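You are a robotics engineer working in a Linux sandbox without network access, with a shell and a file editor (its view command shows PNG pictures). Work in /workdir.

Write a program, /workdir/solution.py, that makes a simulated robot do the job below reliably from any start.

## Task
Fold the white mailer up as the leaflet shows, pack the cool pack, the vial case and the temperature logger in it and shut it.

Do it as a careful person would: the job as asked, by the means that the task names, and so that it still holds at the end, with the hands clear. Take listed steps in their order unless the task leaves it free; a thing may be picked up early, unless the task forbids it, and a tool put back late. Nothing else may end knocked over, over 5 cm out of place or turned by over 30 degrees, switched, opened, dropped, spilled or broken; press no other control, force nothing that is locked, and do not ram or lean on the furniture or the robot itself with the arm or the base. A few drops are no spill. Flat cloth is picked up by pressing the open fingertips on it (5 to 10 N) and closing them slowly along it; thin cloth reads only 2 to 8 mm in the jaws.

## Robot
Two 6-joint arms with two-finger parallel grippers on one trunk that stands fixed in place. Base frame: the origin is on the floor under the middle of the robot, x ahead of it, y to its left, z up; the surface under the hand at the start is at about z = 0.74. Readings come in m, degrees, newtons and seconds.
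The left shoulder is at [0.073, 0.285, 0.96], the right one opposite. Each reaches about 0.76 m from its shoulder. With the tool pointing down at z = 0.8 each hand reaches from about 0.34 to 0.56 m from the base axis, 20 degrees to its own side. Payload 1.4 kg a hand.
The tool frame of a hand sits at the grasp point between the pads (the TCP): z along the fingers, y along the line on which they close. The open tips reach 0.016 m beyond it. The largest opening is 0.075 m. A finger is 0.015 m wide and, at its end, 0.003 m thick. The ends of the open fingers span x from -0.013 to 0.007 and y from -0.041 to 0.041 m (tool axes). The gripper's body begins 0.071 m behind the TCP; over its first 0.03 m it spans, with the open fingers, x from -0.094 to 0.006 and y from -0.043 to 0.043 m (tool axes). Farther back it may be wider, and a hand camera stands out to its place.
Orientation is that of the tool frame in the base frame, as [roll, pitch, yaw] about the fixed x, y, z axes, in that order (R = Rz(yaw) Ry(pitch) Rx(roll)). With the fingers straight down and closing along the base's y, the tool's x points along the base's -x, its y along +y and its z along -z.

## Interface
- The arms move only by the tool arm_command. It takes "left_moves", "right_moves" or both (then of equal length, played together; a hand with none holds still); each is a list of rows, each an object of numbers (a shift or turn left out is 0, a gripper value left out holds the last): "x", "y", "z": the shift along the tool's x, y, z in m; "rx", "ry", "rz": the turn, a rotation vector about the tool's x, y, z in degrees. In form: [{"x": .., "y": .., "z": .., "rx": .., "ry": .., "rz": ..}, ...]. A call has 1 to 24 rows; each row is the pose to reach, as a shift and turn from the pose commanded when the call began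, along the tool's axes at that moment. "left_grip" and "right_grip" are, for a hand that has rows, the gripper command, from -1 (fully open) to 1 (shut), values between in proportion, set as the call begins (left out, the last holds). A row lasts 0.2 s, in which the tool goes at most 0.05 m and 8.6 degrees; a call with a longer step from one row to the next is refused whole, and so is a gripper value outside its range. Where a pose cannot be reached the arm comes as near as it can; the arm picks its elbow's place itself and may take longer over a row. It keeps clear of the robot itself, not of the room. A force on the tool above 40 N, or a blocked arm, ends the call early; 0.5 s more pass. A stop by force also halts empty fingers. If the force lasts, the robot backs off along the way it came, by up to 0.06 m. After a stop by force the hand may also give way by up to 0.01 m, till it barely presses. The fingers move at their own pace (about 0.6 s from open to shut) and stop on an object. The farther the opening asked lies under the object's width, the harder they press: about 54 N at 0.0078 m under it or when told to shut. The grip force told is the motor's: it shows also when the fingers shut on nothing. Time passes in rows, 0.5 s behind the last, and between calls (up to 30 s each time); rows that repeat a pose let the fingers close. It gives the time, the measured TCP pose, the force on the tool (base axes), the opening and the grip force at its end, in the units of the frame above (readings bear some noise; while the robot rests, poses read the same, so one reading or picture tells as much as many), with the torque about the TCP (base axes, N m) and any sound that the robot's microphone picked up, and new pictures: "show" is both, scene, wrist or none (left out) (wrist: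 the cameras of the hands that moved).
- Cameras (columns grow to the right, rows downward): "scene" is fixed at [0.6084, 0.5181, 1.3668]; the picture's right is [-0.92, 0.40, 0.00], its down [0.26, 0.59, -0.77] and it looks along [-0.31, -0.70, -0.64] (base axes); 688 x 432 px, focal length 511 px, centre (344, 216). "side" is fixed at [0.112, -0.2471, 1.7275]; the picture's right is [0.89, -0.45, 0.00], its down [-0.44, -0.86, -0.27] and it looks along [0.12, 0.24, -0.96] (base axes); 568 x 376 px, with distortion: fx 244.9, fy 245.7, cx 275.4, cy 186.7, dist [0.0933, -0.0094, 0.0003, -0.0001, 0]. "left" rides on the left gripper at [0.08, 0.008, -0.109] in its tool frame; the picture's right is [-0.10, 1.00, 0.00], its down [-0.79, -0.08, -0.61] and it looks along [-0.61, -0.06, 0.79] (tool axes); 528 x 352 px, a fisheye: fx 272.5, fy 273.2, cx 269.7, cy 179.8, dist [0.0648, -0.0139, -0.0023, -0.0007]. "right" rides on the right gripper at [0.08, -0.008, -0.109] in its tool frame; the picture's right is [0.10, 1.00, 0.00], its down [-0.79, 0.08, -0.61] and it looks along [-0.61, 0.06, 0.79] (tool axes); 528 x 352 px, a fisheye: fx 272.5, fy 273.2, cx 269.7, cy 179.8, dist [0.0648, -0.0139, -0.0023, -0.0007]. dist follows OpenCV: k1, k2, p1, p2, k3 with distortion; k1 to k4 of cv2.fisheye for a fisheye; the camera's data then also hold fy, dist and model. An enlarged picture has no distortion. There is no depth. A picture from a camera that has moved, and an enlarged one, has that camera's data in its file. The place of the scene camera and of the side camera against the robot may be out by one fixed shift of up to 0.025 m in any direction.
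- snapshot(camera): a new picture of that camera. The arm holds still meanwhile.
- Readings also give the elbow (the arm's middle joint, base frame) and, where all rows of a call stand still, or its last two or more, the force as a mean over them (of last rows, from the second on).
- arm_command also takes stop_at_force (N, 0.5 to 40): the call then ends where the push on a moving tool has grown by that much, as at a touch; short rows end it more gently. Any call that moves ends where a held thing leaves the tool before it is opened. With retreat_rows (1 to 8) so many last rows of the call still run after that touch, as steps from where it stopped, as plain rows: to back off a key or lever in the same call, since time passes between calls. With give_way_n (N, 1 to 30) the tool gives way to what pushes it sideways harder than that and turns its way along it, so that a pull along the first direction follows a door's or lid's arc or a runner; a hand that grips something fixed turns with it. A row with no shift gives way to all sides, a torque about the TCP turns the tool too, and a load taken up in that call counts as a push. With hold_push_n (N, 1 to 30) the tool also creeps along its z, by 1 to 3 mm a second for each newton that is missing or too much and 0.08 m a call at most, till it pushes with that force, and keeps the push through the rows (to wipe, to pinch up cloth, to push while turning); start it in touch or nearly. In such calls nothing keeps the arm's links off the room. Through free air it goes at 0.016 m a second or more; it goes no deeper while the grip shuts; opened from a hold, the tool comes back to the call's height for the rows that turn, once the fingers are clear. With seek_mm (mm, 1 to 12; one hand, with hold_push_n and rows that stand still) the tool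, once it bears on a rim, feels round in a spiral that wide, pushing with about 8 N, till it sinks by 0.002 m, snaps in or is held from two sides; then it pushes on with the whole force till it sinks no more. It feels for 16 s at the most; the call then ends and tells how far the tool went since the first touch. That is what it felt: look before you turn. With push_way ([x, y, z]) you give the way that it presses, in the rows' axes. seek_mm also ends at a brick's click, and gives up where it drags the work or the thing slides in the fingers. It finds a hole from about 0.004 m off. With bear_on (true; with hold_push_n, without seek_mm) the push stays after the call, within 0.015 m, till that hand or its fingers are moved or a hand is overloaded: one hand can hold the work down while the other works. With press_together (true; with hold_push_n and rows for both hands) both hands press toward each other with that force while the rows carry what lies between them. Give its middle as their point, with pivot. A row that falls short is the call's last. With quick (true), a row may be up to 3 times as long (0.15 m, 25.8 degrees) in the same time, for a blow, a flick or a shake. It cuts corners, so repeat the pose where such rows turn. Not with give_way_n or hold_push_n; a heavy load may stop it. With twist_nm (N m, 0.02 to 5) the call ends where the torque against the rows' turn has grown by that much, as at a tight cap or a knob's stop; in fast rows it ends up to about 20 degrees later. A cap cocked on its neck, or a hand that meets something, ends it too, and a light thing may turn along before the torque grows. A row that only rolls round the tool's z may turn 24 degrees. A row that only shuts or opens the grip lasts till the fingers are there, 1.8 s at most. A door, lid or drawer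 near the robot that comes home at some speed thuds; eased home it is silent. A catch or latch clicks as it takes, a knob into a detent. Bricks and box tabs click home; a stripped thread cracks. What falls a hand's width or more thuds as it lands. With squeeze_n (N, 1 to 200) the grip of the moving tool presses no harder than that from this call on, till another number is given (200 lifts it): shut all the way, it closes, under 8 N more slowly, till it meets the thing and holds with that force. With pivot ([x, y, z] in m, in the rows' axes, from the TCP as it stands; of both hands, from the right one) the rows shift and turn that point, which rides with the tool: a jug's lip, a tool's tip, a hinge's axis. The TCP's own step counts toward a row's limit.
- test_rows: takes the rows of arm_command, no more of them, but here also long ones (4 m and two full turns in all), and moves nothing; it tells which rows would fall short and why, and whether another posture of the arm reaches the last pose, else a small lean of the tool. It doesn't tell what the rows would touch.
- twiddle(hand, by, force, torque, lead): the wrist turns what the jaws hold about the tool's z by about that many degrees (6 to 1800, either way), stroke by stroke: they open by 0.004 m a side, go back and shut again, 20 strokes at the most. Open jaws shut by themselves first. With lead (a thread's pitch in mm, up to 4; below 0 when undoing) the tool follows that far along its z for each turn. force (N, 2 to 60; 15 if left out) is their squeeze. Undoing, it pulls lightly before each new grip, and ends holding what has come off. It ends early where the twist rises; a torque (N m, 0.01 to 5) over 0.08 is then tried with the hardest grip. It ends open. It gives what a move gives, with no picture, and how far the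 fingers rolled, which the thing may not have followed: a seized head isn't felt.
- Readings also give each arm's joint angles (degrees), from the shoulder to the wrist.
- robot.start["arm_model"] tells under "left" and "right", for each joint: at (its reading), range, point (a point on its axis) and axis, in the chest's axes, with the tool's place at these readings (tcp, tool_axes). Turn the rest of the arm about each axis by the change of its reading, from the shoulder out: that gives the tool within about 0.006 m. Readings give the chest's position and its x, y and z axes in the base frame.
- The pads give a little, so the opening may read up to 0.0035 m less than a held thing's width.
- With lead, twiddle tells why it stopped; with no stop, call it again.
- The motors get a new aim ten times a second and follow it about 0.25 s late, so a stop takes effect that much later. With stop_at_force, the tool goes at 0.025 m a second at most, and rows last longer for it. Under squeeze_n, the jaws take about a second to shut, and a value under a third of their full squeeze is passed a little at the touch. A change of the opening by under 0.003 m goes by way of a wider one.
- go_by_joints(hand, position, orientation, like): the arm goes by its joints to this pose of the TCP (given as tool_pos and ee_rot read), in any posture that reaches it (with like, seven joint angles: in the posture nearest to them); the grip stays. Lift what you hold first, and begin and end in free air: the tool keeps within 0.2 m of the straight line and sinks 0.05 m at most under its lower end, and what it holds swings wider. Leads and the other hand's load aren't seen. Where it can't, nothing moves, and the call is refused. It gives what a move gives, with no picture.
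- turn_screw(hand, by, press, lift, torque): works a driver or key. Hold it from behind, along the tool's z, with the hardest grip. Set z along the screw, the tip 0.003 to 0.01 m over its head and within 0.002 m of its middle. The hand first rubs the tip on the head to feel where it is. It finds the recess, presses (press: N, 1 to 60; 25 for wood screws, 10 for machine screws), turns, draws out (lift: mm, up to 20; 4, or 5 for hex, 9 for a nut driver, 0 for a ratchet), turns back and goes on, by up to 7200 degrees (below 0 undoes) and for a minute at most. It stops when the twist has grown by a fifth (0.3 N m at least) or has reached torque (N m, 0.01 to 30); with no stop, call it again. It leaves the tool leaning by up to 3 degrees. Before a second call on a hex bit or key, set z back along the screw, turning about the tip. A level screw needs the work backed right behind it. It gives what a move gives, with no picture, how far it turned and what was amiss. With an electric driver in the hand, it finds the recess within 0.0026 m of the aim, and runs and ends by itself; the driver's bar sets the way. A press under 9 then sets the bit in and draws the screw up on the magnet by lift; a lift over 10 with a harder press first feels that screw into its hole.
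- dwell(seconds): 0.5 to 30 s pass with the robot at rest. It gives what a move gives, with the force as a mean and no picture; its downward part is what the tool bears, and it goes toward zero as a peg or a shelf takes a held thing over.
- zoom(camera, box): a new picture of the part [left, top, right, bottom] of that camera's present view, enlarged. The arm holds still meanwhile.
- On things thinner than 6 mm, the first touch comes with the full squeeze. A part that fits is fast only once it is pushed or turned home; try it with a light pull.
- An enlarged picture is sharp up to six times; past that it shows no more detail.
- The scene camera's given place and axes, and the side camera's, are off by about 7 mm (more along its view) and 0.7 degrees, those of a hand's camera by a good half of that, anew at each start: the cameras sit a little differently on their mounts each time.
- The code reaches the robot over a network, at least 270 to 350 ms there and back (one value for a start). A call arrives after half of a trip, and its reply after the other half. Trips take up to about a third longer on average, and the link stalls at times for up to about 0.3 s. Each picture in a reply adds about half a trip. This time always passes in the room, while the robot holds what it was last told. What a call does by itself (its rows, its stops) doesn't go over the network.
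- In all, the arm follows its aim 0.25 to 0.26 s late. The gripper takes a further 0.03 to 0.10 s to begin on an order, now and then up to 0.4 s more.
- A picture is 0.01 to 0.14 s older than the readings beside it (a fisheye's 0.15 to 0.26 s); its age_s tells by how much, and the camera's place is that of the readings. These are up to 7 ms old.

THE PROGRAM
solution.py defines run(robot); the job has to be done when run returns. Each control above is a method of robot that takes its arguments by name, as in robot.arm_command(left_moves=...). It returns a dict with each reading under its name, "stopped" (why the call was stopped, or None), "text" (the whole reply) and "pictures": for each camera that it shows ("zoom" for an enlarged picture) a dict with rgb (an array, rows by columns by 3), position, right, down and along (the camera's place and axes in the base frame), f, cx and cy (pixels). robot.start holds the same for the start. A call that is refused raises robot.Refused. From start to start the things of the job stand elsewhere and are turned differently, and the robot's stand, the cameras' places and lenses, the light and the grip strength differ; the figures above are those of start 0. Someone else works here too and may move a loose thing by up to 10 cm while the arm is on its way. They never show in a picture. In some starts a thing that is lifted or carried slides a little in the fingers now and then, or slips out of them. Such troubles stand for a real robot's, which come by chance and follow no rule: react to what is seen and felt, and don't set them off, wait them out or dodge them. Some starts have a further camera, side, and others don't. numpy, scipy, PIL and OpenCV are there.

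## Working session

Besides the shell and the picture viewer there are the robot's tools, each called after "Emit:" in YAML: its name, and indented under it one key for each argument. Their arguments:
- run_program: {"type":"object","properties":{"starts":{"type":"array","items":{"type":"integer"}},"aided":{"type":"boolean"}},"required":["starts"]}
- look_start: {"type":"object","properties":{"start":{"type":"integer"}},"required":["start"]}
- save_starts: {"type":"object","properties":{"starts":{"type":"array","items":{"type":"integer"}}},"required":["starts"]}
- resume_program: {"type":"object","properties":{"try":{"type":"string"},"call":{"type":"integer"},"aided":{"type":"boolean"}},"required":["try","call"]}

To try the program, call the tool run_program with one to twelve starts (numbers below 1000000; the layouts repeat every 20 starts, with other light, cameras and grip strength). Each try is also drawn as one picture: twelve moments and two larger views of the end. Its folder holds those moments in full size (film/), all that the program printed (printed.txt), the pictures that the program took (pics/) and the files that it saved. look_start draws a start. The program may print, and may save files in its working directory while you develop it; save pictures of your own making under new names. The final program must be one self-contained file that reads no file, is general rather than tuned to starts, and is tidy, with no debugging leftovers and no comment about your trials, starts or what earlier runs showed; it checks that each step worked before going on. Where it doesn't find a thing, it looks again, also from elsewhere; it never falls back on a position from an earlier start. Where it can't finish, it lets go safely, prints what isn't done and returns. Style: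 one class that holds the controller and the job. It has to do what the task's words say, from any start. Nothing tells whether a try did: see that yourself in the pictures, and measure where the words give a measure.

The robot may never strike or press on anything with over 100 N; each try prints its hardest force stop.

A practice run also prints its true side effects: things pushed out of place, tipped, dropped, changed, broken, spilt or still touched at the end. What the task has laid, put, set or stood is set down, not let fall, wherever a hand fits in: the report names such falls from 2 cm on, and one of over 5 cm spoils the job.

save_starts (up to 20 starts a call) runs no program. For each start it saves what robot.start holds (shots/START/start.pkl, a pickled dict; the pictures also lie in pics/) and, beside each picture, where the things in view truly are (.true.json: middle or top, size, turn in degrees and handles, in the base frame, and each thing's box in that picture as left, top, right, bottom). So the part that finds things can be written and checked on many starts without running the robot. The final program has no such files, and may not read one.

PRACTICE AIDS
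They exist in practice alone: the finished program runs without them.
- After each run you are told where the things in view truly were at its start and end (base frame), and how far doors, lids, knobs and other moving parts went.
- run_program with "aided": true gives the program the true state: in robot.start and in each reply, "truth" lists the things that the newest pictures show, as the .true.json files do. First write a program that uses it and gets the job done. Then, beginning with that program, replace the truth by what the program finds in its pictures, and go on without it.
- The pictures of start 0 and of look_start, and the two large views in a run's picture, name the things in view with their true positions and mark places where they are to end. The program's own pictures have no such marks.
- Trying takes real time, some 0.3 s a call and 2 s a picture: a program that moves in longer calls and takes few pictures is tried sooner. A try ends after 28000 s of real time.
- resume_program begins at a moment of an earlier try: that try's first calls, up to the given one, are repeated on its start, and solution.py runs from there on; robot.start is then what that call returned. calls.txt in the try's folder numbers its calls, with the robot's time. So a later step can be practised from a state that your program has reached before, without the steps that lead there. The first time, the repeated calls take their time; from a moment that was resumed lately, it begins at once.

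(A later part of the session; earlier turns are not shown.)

```bash
cd /workdir; cat src/c_control.py
```

```text
# ---------------------------------------------------------------- the controller and the job

WORLD = on_table((0, 0, 0))
WORK_X = 395.0  # both hands reach every fold while the base's middle lies here
MAP_STEP = 5.0
MAP_X, MAP_Y = np.arange(100, 900, MAP_STEP), np.arange(-600, 600, MAP_STEP)
NO_PUSH = np.zeros(3)
LEAFLET_LEAN = 22
HOVER, CARRY = 65.0, 28.0  # heights for looking at a thing and for carrying it over the others
ITEM_SQUEEZE = 20
SLIDE_PUSH = 7.0
# Fingertip places over the table, with the tool's z and x: for an overview, and leaning as the folds do.
SURVEY = (((290, 150, 200), tilt(0, 0), -U),
          ((380, 140, 170), tilt(0, 8), V),
          ((420, 200, 220), tilt(14, 0), -U),
          ((400, 290, 190), tilt(0, -10), -U * 0.3 - V),
          ((330, 130, 120), tilt(0, 20), V - U))
SEARCH = (((270, 330, 170), tilt(0, 0), -U),
          ((330, 380, 190), tilt(0, -12), -V),
          ((500, 340, 180), tilt(22, 0), -U),
          ((480, 160, 180), tilt(20, 10), V - U))
CLOSE_UPS = (((350, 140, 70), tilt(0, 0), -U),
             ((400, 120, 90), tilt(28, 40), -U),
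             ((440, 130, 70), tilt(0, 52), -U),
             ((370, 110, 80), tilt(5, 35), V),
             ((340, 120, 80), tilt(28, 18), V))
# Where the hands' cameras watch the mailer from and what they aim at; the later ones are for another look.
LOOKOUTS = (((-130, 200, 235), (10, 60, 22)), ((-185, 150, 250), (10, 50, 40)), ((-70, 270, 270), (15, 50, 30)))


class Packer:
    """Drives both arms and does the job. A step that fails raises RuntimeError."""

    def __init__(self, robot):
        self.robot = robot
        self.reply = robot.start
        self.arms = {hand: make_arm(robot.start, hand) for hand in HANDS}
        for hand, arm in self.arms.items():
            arm.rest = solve_joints(arm, pose((380, 300 * SIDE[hand], 830), axes(-UP, -U)), arm.joints)[0]
        self.place = np.zeros(3)  # x, y and yaw of the mailer
        self.angles = dict.fromkeys(HINGES, 0.0)
        self.items = {}  # x, y and yaw of each thing that lies on the table
        self.blank_sightings = []  # a list of camera poses for each place in which the flat blank has lain
        self.fingertips = {hand: [] for hand in HANDS}
        self.room = self.near = self.far = self.left = None
        self.packed = set()
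        self.carrying = False
        self.clicks = 0

    # ------------------------------------------------------------ moving

    @property
    def box(self):
        return on_table(self.place)

    def way(self, hand, position, z, x, force=NO_PUSH, finger=None, width=0.0, frame=None):
        """A waypoint of the fingertips in the mailer's frame, mirrored so that v > 0 is the hand's own side.

        With finger, it is the pad of the finger on that side that is placed, for jaws open by width.
        """
        frame = self.box if frame is None else frame
        mirror = np.array([1, SIDE[hand], 1])
        rotation = axes(mirror * z, mirror * x)
        across = 0 if finger is None else np.sign(rotation[:, 1] @ (mirror * finger)) * width / 2
        point = FINGERTIP + across * V
        return Way(frame @ pose(mirror * position - rotation @ point, rotation),
                   frame[:3, :3] @ (mirror * force), point)

    def measured(self, hand):
        arm, joints = self.arms[hand], read_joints(self.reply, hand)
        return tool_pose(arm, joints - FLEX * (arm.sent - joints))

    def tip(self, hand, tool=None):
        """Where the last waypoint's point has got to, or lies for this tool pose, in the mirrored mailer frame."""
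        tool = self.measured(hand) if tool is None else tool
        return unapply(self.box, apply(tool, self.arms[hand].way.point)) * [1, SIDE[hand], 1]

    def opening(self, hand):
        return 1000 * self.reply[hand + "_gripper_width"]

    def softness(self, hand, direction):
        """By how many mm the pushing point gives way along a direction for each newton."""
        arm = self.arms[hand]
        direction = self.box[:3, :3] @ (direction * [1, SIDE[hand], 1])
        return np.sum((levers(arm, arm.joints, arm.way.point) @ direction) ** 2 * (1 + FLEX) / STIFFNESS)

    def plan(self, paths, step, twist, hold):
        """Cuts the hands' paths into rows; a row holds waypoint, joints and command of each hand."""
        now, rows = {hand: self.arms[hand].way for hand in paths}, []
        for leg in range(max(map(len, paths.values()))):
            goal, count = {hand: path[min(leg, len(path) - 1)] for hand, path in paths.items()}, 1
            for hand in paths:
                distance, angle = apart(now[hand].pose, goal[hand].pose)
                load = np.linalg.norm(now[hand].force - goal[hand].force)
                count = max(count, int(np.ceil(max((distance + 4 * load) / step, (angle + 1.3 * load) / twist))))
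            rows += [{hand: between(now[hand], goal[hand], (k + 1) / count) for hand in paths} for k in range(count)]
            now = goal
        for hand in paths:
            arm = self.arms[hand]
            joints = arm.joints
            for row in rows:
                way = row[hand]
                joints, miss = solve_joints(arm, way.pose, joints)
                if miss > 8 or spare_turn(arm, joints) < -8:
                    raise RuntimeError(f"the {hand} hand can't reach that far")
                give = levers(arm, joints + arm.errors[:6], way.point) @ way.force * (1 + FLEX) / STIFFNESS
                row[hand] = way, joints, np.clip(joints + give, *(arm.limits + [0.01, -0.01]).T)
        return rows + [rows[-1]] * hold

    def next_rows(self, rows):
        """Takes one call's rows from the list, with more put in where the command would step too far."""
        sent, taken = {hand: self.arms[hand].sent for hand in rows[0]}, []
        while rows and len(taken) < 24:
            row = rows[0]
            steps = [apart(*(chain(self.arms[hand], joints)[0] for joints in (sent[hand], row[hand][2])))
                     for hand in row]
            excess = np.max(np.array(steps) / [48, 8.3])
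            if excess > 1:
                row = {hand: (way, joints, sent[hand] + (goal - sent[hand]) * 0.85 / excess)
                       for hand, (way, joints, goal) in row.items()}
            else:
                rows.pop(0)
            taken.append(row)
            sent = {hand: row[hand][2] for hand in row}
        return taken

    def send(self, rows, options):
        moves = {}
        for hand in rows[0]:
            arm = self.arms[hand]
            origin = np.linalg.inv(chain(arm, arm.sent)[0])
            shifts = [origin @ chain(arm, row[hand][2])[0] for row in rows]
            moves[hand + "_moves"] = [
                dict(zip(("x", "y", "z", "rx", "ry", "rz"),
                         np.r_[shift[:3, 3] / 1000, np.degrees(rotvec(shift[:3, :3]))].tolist())) for shift in shifts]
        self.reply = self.robot.arm_command(**moves, **options)
        self.clicks += str(self.reply.get("heard", "")).count("click")
        for hand, (way, joints, sent) in rows[-1].items():
            self.arms[hand].way, self.arms[hand].joints, self.arms[hand].sent = way, joints, sent

    def play(self, paths, widths=None, step=30, twist=7, hold=0, show=None, **options):
        """Moves the hands along their paths together. The jaws set out for their widths at the start."""
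        rows = self.plan(paths, step, twist, hold)
        for hand, width in (widths or {}).items():
            self.arms[hand].width = width
            options[hand + "_grip"] = float(np.clip(1 - 2 * width / OPEN, -1, 1))
        restarts = 0
        while rows:
            taken = self.next_rows(rows)
            self.send(taken, {**options, "show": show} if show and not rows else options)
            stopped = self.reply["stopped"]
            short = [hand for hand in paths if f"{hand} hand out of reach" in self.reply["text"]]
            for hand in HANDS if stopped else short:
                self.arms[hand].sent = read_joints(self.reply, hand)
            if stopped and "left the tool" in stopped and not self.carrying and restarts < 3:
                restarts += 1  # springy card sets this stop off as well
                rows = taken[int(stopped.split("row ")[1].split()[0]) - 1:] + rows
                for hand in set(HANDS) - set(paths):
                    self.play({hand: [self.arms[hand].way]})
            elif stopped or short:
                for hand in HANDS if stopped else short:
                    arm = self.arms[hand]
                    arm.joints, arm.way = arm.sent, Way(self.measured(hand), NO_PUSH, arm.way.point)
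                raise RuntimeError(stopped or f"the {short[0]} hand fell short of its pose")

    def move(self, hand, *path, width=None, **options):
        self.play({hand: path}, None if width is None else {hand: width}, **options)

    def shifted(self, hand, shift, way=None):
        """The hand's waypoint without its push, shifted in the base frame."""
        way = way or self.arms[hand].way
        return Way(pose(shift) @ way.pose, NO_PUSH, way.point)

    def settle(self, hand, way):
        """Goes to a waypoint in free air and makes up for what the joints' friction leaves."""
        self.move(hand, way, hold=1)
        for _ in range(2):
            miss = way.pose[:3, 3] - self.measured(hand)[:3, 3]
            if np.linalg.norm(miss) > 0.7:
                self.move(hand, self.shifted(hand, 0.8 * miss), hold=1)

    def lifting(self, hand, height):
        return [self.shifted(hand, 0 * UP), self.shifted(hand, height * UP)]

    def home(self, hand):
        return self.way(hand, (-70, 250, 150), -UP, V - U)

    # ------------------------------------------------------------ looking

    def aimed(self, hand, eye, target):
        """The waypoint at which the hand's camera sits at eye and sees the target above the fingers."""
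        rotation = axes(np.array(target, float) - eye, -UP) @ turn(V, np.radians(21))
        frame = on_table((*np.clip(self.place[:2], (290, -130), (430, 70)), 0))
        return self.way(hand, eye + rotation @ (-81, 0, 125), rotation[:, 2], rotation[:, 0], frame=frame)

    def view(self, hand):
        arm, joints = self.arms[hand], read_joints(self.reply, hand)
        return make_view(self.reply["pictures"][hand], hand, joints, tool_pose(arm, joints) @ camera_mount(arm))

    def take_views(self, paths):
        self.play(paths, dict.fromkeys(paths, OPEN), step=45, twist=8, hold=2, show="wrist")
        return [self.view(hand) for hand in paths]

    def tour(self, stops):
        """Pictures of both hands from each of these fingertip places and leans over the table."""
        return [view for position, z, x in stops for view in
                self.take_views({hand: [self.way(hand, position, z, x, frame=WORLD)] for hand in HANDS})]

    def sight_blank(self, view, place):
        """The camera's pose against the flat blank, with a matrix that weighs an error in that pose."""
        place, _ = search_mailer([view], place, self.angles, 40, 9)
        fit = fit_mailer([view], place, self.angles, 1e-3, {}, (20, 6), (10, 8, 6, 4, 3, 3, 2, 2))
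        if fit.met < 50 or fit.share < 0.5:
            return None
        spread = 0.2 * fit.covariance[3:, 3:] + np.diag([0.8] * 3 + [0.17] * 3) ** 2
        return SimpleNamespace(hand=view.hand, joints=view.joints, weight=np.linalg.inv(np.linalg.cholesky(spread)),
                               camera=np.linalg.inv(on_table(place)) @ fit.cameras[0])

    def calibrate(self, views):
        """Fits the errors of both arms, and the blank's place, to all pictures of the flat blank."""
        sightings = [s for s in (self.sight_blank(view, self.place) for view in views) if s]
        if min(sum(s.hand == hand for s in sightings) for hand in HANDS) < 2:
            raise RuntimeError("the flat mailer isn't seen well enough")
        self.blank_sightings.append((self.place, sightings))
        tips = {}
        for view in views:
            guesses = project(view, fingertip_points(), self.arms[view.hand].mount)
            self.fingertips[view.hand].append([find_fingertip(view, guess) for guess in guesses])
            tips[view.hand] = sight_lines(view, np.ma.median(np.ma.masked_invalid(self.fingertips[view.hand]), 0)
                                          .filled(np.nan))
        count = len(ARM_SPREAD)

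        def misses(x):
            result = []
            for hand, errors in zip(HANDS, x[:2 * count].reshape(2, -1)):
                self.arms[hand].errors = errors * ARM_SPREAD
                lines = unapply(camera_mount(self.arms[hand]), fingertip_points())
                lines /= np.linalg.norm(lines, axis=1, keepdims=True)
                result += [errors, np.nan_to_num(lines - tips[hand]).ravel() / 0.001]
            for place, (_, group) in zip(x[2 * count:].reshape(-1, 3), self.blank_sightings):
                for seen in group:
                    arm = self.arms[seen.hand]
                    miss = np.linalg.inv(on_table(place) @ seen.camera) @ tool_pose(arm, seen.joints) @ camera_mount(arm)
                    miss = seen.weight @ np.r_[miss[:3, 3], np.degrees(rotvec(miss[:3, :3]))]
                    result.append(miss / (1 + miss @ miss / 40) ** 0.25)
            return np.concatenate(result)

        first = [self.arms[hand].errors / ARM_SPREAD for hand in HANDS] + [place for place, _ in self.blank_sightings]
        best = least_squares(misses, np.concatenate(first), method="lm", ftol=1e-4).x
        misses(best)
        self.place = best[-3:]
        for view in views:
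            view.camera = tool_pose(self.arms[view.hand], view.joints) @ camera_mount(self.arms[view.hand])
        for arm in self.arms.values():
            arm.way = arm.way._replace(pose=tool_pose(arm, arm.joints))

    def find_items(self, views, names):
        """Takes for each thing the sighting that most views agree on."""
        for name in names:
            sightings = [s for view in views for s in sight_item(view, ITEMS[name])]
            if sightings:
                weights = np.array([1 / (1 + s.miss ** 2) / s.distance ** 2 for s in sightings])
                places = np.array([s.place for s in sightings])
                agree = np.linalg.norm(places[:, None, :2] - places[:, :2], axis=2) < 25
                self.items[name] = places[np.argmax(agree @ weights + weights)]

    def map_table(self, views):
        """Maps how much free table there is round each spot, and where it ends in front, behind and on the left."""
        cells = grid(MAP_X, MAP_Y, [TABLE]).reshape(len(MAP_X), len(MAP_Y), 3)
        free = np.any([sample(view.card, project(view, cells)) < -0.5 for view in views], 0)
        covered = panel_at(unapply(self.box, cells)) >= 0
        for place in self.items.values():
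            covered |= np.linalg.norm(cells[..., :2] - place[:2], axis=2) < 45
        free = (free | cv2.dilate(covered.astype(np.uint8), np.ones((5, 5))).astype(bool)).astype(np.uint8)
        free = cv2.morphologyEx(free, cv2.MORPH_CLOSE, np.ones((3, 3)))
        barred = MAP_X[free[:, np.abs(MAP_Y) < 140].mean(1) < 0.85]
        self.near = barred[barred < self.place[0]].max(initial=MAP_X[0])
        self.far = barred[barred > self.place[0] + 100].min(initial=MAP_X[-1])
        barred = MAP_Y[free[(MAP_X > max(self.near + 20, 230)) & (MAP_X < self.far - 20)].mean(0) < 0.88]
        self.left = barred[barred > 330].min(initial=MAP_Y[-1])
        free[:, MAP_Y >= self.left - 15] = 0
        self.room = MAP_STEP * cv2.distanceTransform(np.pad(free, 1), cv2.DIST_L2, 5)[1:-1, 1:-1]

    def survey(self):
        """Finds the blank, the things and the free table, and calibrates the arms."""
        for hand in HANDS:  # makes the commanded pose a known one
            self.reply = self.robot.go_by_joints(
                hand=hand, position=list(self.robot.start[hand + "_tool_pos"]),
                orientation=list(self.robot.start[hand + "_ee_rot"]), like=list(self.robot.start[hand + "_joint angles"]))
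        views = self.tour(SURVEY)
        self.place, score = search_mailer(views[:4], (400, 0, 0), self.angles, 260, 180)
        self.calibrate(views)
        self.find_items(views, ITEMS)
        self.map_table(views)

    def look(self, expected=None):
        """Finds the mailer's place and shape. The expected angles are tried beside those last seen."""
        views, expected = [], expected or {}
        for eye, target in LOOKOUTS:
            views += self.take_views({hand: [self.aimed(hand, eye, target)] for hand in HANDS})
            fit = self.fit_state(views, expected)
            if fit.share > 0.55:
                self.place, self.angles = fit.place, fit.angles
                return views
            expected = {**self.angles, **expected}
        raise RuntimeError("the mailer's shape can't be made out")

    def fit_state(self, views, expected):
        for view in views[-2:]:
            add_evidence(view, self.place, self.near, self.far)
        guesses = [self.angles, {**self.angles, **expected}]
        if all(abs(self.angles[name] - angle) < 20 for name, angle in expected.items()):
            guesses.pop()
        return max((fit_shape(views, self.place, guess, expected) for guess in guesses), key=lambda fit: fit.score)
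```

```bash
cd /workdir; cat src/d_items.py src/f_job.py src/z_run.py
```

```text
    # ------------------------------------------------------------ carrying the things

    def reachable(self, hand, tool):
        """Whether the hand can take this pose clear of the robot's plate, the table and the leaflet."""
        balls, radius = apply(tool, HAND_BALLS[:, :3]), HAND_BALLS[:, 3]
        to_plate = np.linalg.norm(balls - np.clip(balls, *PLATFORM), axis=1)
        to_leaflet = (self.far - balls[:, 0]) * cos(LEAFLET_LEAN) + (balls[:, 2] - TABLE) * sin(LEAFLET_LEAN)
        to_left = np.maximum(self.left + 20 - balls[:, 1], np.where(balls[:, 0] < self.far - 200, 99, 0))
        if (np.min([to_plate, to_leaflet, to_left, balls[:, 2] - TABLE - 10], 0) - radius).min() < 14:
            return False
        arm = self.arms[hand]
        joints, miss = solve_joints(arm, tool, arm.rest)
        return miss < 1 and spare_turn(arm, joints) > 4 and joints[2] > 0.62

    def workable(self, hand, tool):
        return all(self.reachable(hand, shifted) for shifted in (tool, pose(HOVER * UP) @ tool))

    def choose_grasp(self, hand, name, grasps):
        """The first of these grasps that the hand can take and that leaves room for the fingers."""
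        for grasp in grasps:
            tool = on_table(self.items[name]) @ grasp.tool
            fingers = apply(tool, grid([-12, 5], np.array([-1, 1]) * (grasp.opening / 2 + 4), [14]))
            crowded = any((np.abs(unapply(on_table(place), fingers))[:, :2] < ITEMS[other].size[:2] / 2 + 2).all(1).any()
                          for other, place in self.items.items() if other != name)
            if not crowded and self.workable(hand, tool):
                return grasp
        return None

    def travel(self, hand, tool):
        """Takes the open hand over the table to a pose, and looks from there."""
        goal, now = Way(tool, NO_PUSH, FINGERTIP), self.arms[hand].way
        path = [self.shifted(hand, max(0, TABLE + HOVER - now.pose[2, 3]) * UP), goal]
        joints, _ = solve_joints(self.arms[hand], tool, self.arms[hand].rest)
        if abs(joints[5] - self.arms[hand].joints[5]) > 2.4:  # the short way round would pass the wrist's stop
            path.insert(1, self.way(hand, (380, 300, 110), tilt(15, 0), -U, frame=WORLD))
        return self.take_views({hand: path})[0]

    def sight_near(self, view, name):
        """Notes the thing's place from a close picture and tells how far that is from where it was thought."""
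        sightings = [(np.linalg.norm(s.place[:2] - self.items[name][:2]), s) for s in sight_item(view, ITEMS[name])]
        distance, sighting = min(sightings, key=lambda pair: pair[0], default=(np.inf, None))
        if distance < 200:
            self.items[name] = sighting.place
        return distance

    def seek_item(self, name):
        """Looks for a thing all over the table, from more places if it isn't seen at first."""
        self.items.pop(name, None)
        for stops in (SURVEY[:1], SURVEY[1:4], SEARCH):
            self.clear_hands()
            self.find_items(self.tour(stops), [name])
            if name in self.items:
                return
        raise RuntimeError(f"the {name} can't be found")

    def hand_for(self, name):
        return "left" if self.items[name][1] > 0 else "right"

    def pick(self, name, grasps):
        """Looks at the thing from close by and lifts it. Gives hand and grasp, or None if no grasp suits."""
        for _ in range(5):
            hand = self.hand_for(name)
            grasp = self.choose_grasp(hand, name, grasps)
            if grasp is None:
                return None
            hover = pose(HOVER * UP) @ on_table(self.items[name]) @ grasp.tool
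            moved = self.sight_near(self.travel(hand, hover), name)
            if moved > 200:
                self.seek_item(name)
            grasp = self.choose_grasp(hand, name, grasps) if moved < 25 else None
            if grasp is None or apart(hover, on_table(self.items[name]) @ grasp.tool)[1] > 25:
                continue
            way = Way(on_table(self.items[name]) @ grasp.tool, NO_PUSH, FINGERTIP)
            self.move(hand, self.shifted(hand, 28 * UP, way), width=grasp.opening, hold=1)
            self.move(hand, way, step=12, hold=1)
            self.move(hand, way, width=0, hold=5, squeeze_n=ITEM_SQUEEZE)
            if abs(self.opening(hand) - grasp.width - 2) < 8:
                self.carrying = True
                self.move(hand, self.shifted(hand, CARRY * UP), step=15)
                return hand, grasp
            self.release(hand, OPEN)
        raise RuntimeError(f"the {name} can't be gripped")

    def release(self, hand, width, leaving=HOVER * UP):
        self.carrying = False
        self.move(hand, self.shifted(hand, 0 * UP), width=width, hold=3, squeeze_n=200)
        self.move(hand, self.shifted(hand, leaving), step=25)

    def set_down(self, hand, grasp, tool, width, leaving=HOVER * UP):
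        if abs(self.opening(hand) - grasp.width - 2) > 8:
            raise RuntimeError("the thing has slipped out of the fingers")
        way = Way(tool, NO_PUSH, FINGERTIP)
        self.move(hand, self.shifted(hand, 12 * UP, way), step=20)
        self.move(hand, way._replace(force=-2 * UP), step=8, hold=1)
        self.release(hand, width, leaving)

    def work_area(self, goal):
        """For each spot of the map, how far it is from what the blank and the hands sweep over."""
        outline = np.vstack([panel.outline for panel in PANELS.values()])
        outline = np.c_[outline, np.zeros(len(outline))]
        shapes = [np.vstack([apply(on_table(place), outline) for place in np.linspace(self.place, goal, 8)]),
                  apply(on_table(goal), grid([100, 275], [-255, 130], [0])),
                  grid(WORK_X + np.array([-150, 215]), goal[1] + np.array([-245, 245]), [0]),
                  grid(WORK_X + np.array([-60, 105]), goal[1] + np.array([-360, 360]), [0])]
        clear = np.ones((len(MAP_X), len(MAP_Y)), np.uint8)
        for shape in shapes:
            cells = np.round((shape[:, [1, 0]] - [MAP_Y[0], MAP_X[0]]) / MAP_STEP).astype(np.int32)
            cv2.fillConvexPoly(clear, cv2.convexHull(cells), 0)
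        return MAP_STEP * cv2.distanceTransform(clear, cv2.DIST_L2, 5)

    def in_the_way(self, name, area):
        cells = (item_corners(ITEMS[name].size, self.items[name])[:, :2] - [MAP_X[0], MAP_Y[0]]) / MAP_STEP
        cells = np.clip(np.round(cells).astype(int), 0, np.array(area.shape) - 1)
        return area[cells[:, 0], cells[:, 1]].min() < 12

    def parking_place(self, hand, name, grasp, area):
        """A free spot beside the work from which the thing can be packed later."""
        spots = grid(MAP_X, MAP_Y)[((area > 48) & (self.room > 52)).ravel()]
        for other, place in self.items.items():
            if other != name:
                spots = spots[np.linalg.norm(spots - place[:2], axis=1) > 100]
        cost = (np.linalg.norm(spots - (450, 400 * SIDE[hand]), axis=1)
                + 0.5 * np.linalg.norm(spots - self.items[name][:2], axis=1))
        for spot in spots[np.argsort(cost)[:300:10]]:
            outward = np.degrees(np.arctan2(*(spot - self.arms[hand].points[0, :2])[::-1]))
            for yaw in outward + np.array([0, 180, 25, 205, -25, 155]):
                if (self.workable(hand, on_table((*spot, yaw)) @ grasp.tool)
                        and any(self.workable(hand, on_table((*spot, yaw)) @ g.tool) for g in packing_grasps(name))):
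                    return np.array([*spot, yaw])
        raise RuntimeError(f"there is no free spot for the {name}")

    def park(self, name, area):
        picked = self.pick(name, any_grasps(name))
        if picked is None:
            raise RuntimeError(f"the {name} is out of reach")
        hand, grasp = picked
        place = self.parking_place(hand, name, grasp, area)
        tool = on_table(place) @ grasp.tool
        self.move(hand, Way(pose(CARRY * UP) @ tool, NO_PUSH, FINGERTIP), step=25)
        self.items[name] = place
        self.set_down(hand, grasp, tool, grasp.opening)
        if self.sight_near(self.take_views({hand: [self.arms[hand].way]})[0], name) > 200:
            self.seek_item(name)

    def clear_hands(self):
        """Lets go, backs both hands off along their fingers and lifts them."""
        self.carrying = False
        for hand, arm in self.arms.items():
            if arm.way.pose[2, 3] < TABLE + 100 or arm.width < OPEN:
                self.move(hand, self.shifted(hand, 0 * UP), width=min(OPEN, self.opening(hand) + 20), hold=2,
                          squeeze_n=200)
                self.move(hand, self.shifted(hand, 50 * UP - 30 * arm.way.pose[:3, 2]))

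    def make_room(self, goal):
        """Moves the things that lie where the blank and the hands will be."""
        area = self.work_area(goal)
        for _ in range(8):
            for name in set(ITEMS) - set(self.items):
                self.seek_item(name)
            names = [name for name in ITEMS if self.in_the_way(name, area)]
            if not names:
                return
            try:
                self.park(max(names, key=lambda name: abs(self.items[name][1])), area)
            except RuntimeError as trouble:
                print("Trying again:", trouble)
                self.clear_hands()
        raise RuntimeError("the things can't be moved out of the way")

    # ------------------------------------------------------------ sliding the mailer

    def slide(self, goal):
        """Presses on the mailer with both hands and slides it toward a place on the table."""
        start = self.place.copy()
        twist = np.clip((goal[2] - start[2] + 180) % 360 - 180, -40, 40)
        spots = {}
        for hand, side in SIDE.items():
            if self.angles[hand + " wall"] > 60:
                spots[hand] = np.array([-8, 89 * side, 62])
            elif self.angles["back"] > 60 or self.angles["front"] > 60:
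                spots[hand] = np.array([0, 135 * side, 3])
            else:
                spots[hand] = np.array([*(82 * ray(90 * side - start[2] - twist / 2)), 3])

        def touching(share, height=0.0, force=NO_PUSH):
            place = start + share * np.array([*(goal[:2] - start[:2]), twist])
            ways = {}
            for hand, spot in spots.items():
                point = (apply(on_table(place), spot) - TABLE * UP) * [1, SIDE[hand], 1] + (height + 3) * UP
                lean = tilt(np.interp(point[0], [240, 330], [0, 16]), 34)
                ways[hand] = self.way(hand, point, lean, V, force, frame=WORLD)
            return ways

        def together(*steps):
            return {hand: [ways[hand] for ways in steps] for hand in HANDS}

        self.play(together(touching(0, 50)), dict.fromkeys(HANDS, 0), squeeze_n=200)
        self.play(together(touching(0, 12)), hold=1)
        self.play(together(touching(0), touching(0, 0, -SLIDE_PUSH * UP)), step=7, hold=1)
        path = [touching(share, 0, -SLIDE_PUSH * UP) for share in (0, 0.25, 0.5, 0.75, 1)]
        for hand in HANDS:
            pull = path[-1][hand].pose[:3, 3] - path[0][hand].pose[:3, 3]
            pull *= 0.5 * SLIDE_PUSH / max(np.linalg.norm(pull), 6)
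            for ways in path:
                ways[hand] = ways[hand]._replace(force=ways[hand].force + pull)
        self.play(together(*path), step=11, hold=1)
        rest = {hand: Way(self.measured(hand), NO_PUSH, FINGERTIP) for hand in HANDS}
        self.play({hand: [rest[hand], self.shifted(hand, 45 * UP, rest[hand])] for hand in HANDS})
        self.place = start + [*(goal[:2] - start[:2]), twist]

    def station(self, behind=0, before=0, farthest=WORK_X):
        """The place for a step that needs so much room behind the base's middle and so much table before it."""
        return np.array([max(min(farthest, self.far - behind), self.near + before), min(0, self.left - 445), 0])

    def bring_to(self, goal, reach=10, swing=4):
        """Slides the mailer until it lies at the goal."""
        for _ in range(7):
            self.place[2] = (self.place[2] + 180) % 360 - 180
            if (np.abs(self.place - goal) < [reach, 2 * reach, swing]).all():
                return
            self.slide(goal)
            self.look()
        raise RuntimeError("the mailer doesn't slide into place")

    # ------------------------------------------------------------ the job

    def achieve(self, goal, done, expected, station, *action, tries=4):
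        """Repeats an action, with a new look after each try, until its goal is seen to be reached."""
        for self.attempt in range(tries):
            if done():
                return
            try:
                self.bring_to(station)
                action[0](*action[1:])
            except (RuntimeError, self.robot.Refused) as trouble:
                print(f"Trying again for {goal}: {trouble}")
                self.clear_hands()
            self.look(expected)
        if not done():
            raise RuntimeError(f"gave up on {goal}")

    def beyond(self, angle, *names):
        return lambda: all(self.angles[name] >= angle for name in names)

    def side_angle(self, hand):
        return sum(self.angles[f"{hand} {name}"] for name in ("wall", "top", "inner"))

    def is_locked(self, hand):
        return self.side_angle(hand) > 245 and self.angles[hand + " wall"] > 82

    def prepare(self):
        self.survey()
        flat = self.station(288, farthest=360)
        self.make_room(flat)
        self.look()
        self.bring_to(flat)
        self.calibrate(self.tour(CLOSE_UPS))

    def lift_lid(self):
        def attempt():
            if self.angles["right wing"] < 5:
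                self.pry_wing()
            else:
                self.raise_lid()

        self.achieve("a lifted lid", self.beyond(30, "back"), {"back": 42, "right wing": 12},
                     self.station(288, farthest=360), attempt, tries=8)

    def pry_walls(self):
        self.achieve("a lifted front wall", self.beyond(4.5, "front"), {"front": 7}, self.station(0, 130),
                     self.pry_front, tries=6)
        for hand in HANDS:
            self.achieve(f"a lifted {hand} side", lambda: self.side_angle(hand) > 9, {hand + " inner": 15},
                         self.station(), self.pry_side, hand, tries=6)

    def raise_walls(self):
        for wall, behind, action in (("front", 0, self.fold_front), ("back", 205, self.fold_back)):
            expected = {wall: 88, f"left {wall} ear": -35, f"right {wall} ear": -35, "lid": self.angles["lid"]}
            self.achieve(f"an upright {wall} wall", self.beyond(80, wall), expected, self.station(behind), action)

    def turn_ears(self):
        for hand in HANDS[::-1]:
            ears = [f"{hand} {wall} ear" for wall in WALLS]
            self.achieve(f"turned-in {hand} ears", self.beyond(EAR_ANGLE, *ears), dict.fromkeys([*ears, *WALLS], 85),
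                         self.station(188), self.holding, self.fold_ears, hand)

    def lock_sides(self):
        for hand in HANDS:
            expected = dict.fromkeys([f"{hand} wall", f"{hand} top", f"{hand} inner", *WALLS], 88)
            self.achieve(f"a locked {hand} side", lambda: self.is_locked(hand), expected, self.station(),
                         self.holding, self.fold_side, hand)

    def pack_all(self):
        for name in SLOTS:
            self.achieve(f"a packed {name}", lambda: name not in self.items, {}, self.station(), self.pack, name)

    def turn_flaps(self):
        for hand in HANDS:
            self.achieve(f"a folded {hand} wing", self.beyond(82, hand + " wing"), {hand + " wing": 88}, self.station(),
                         self.holding, self.fold_wing, hand)
        self.achieve("a folded tuck flap", self.beyond(42, "tuck"), {"tuck": 50, "lid": self.angles["lid"]},
                     self.station(), self.holding, self.fold_tuck, "right")

    def shut(self):
        self.achieve("a shut lid", self.beyond(82, "lid"), {"lid": 90, "tuck": 88}, self.station(), self.shut_lid, "right")


def run(robot):
    Packer(robot).do_job()
```

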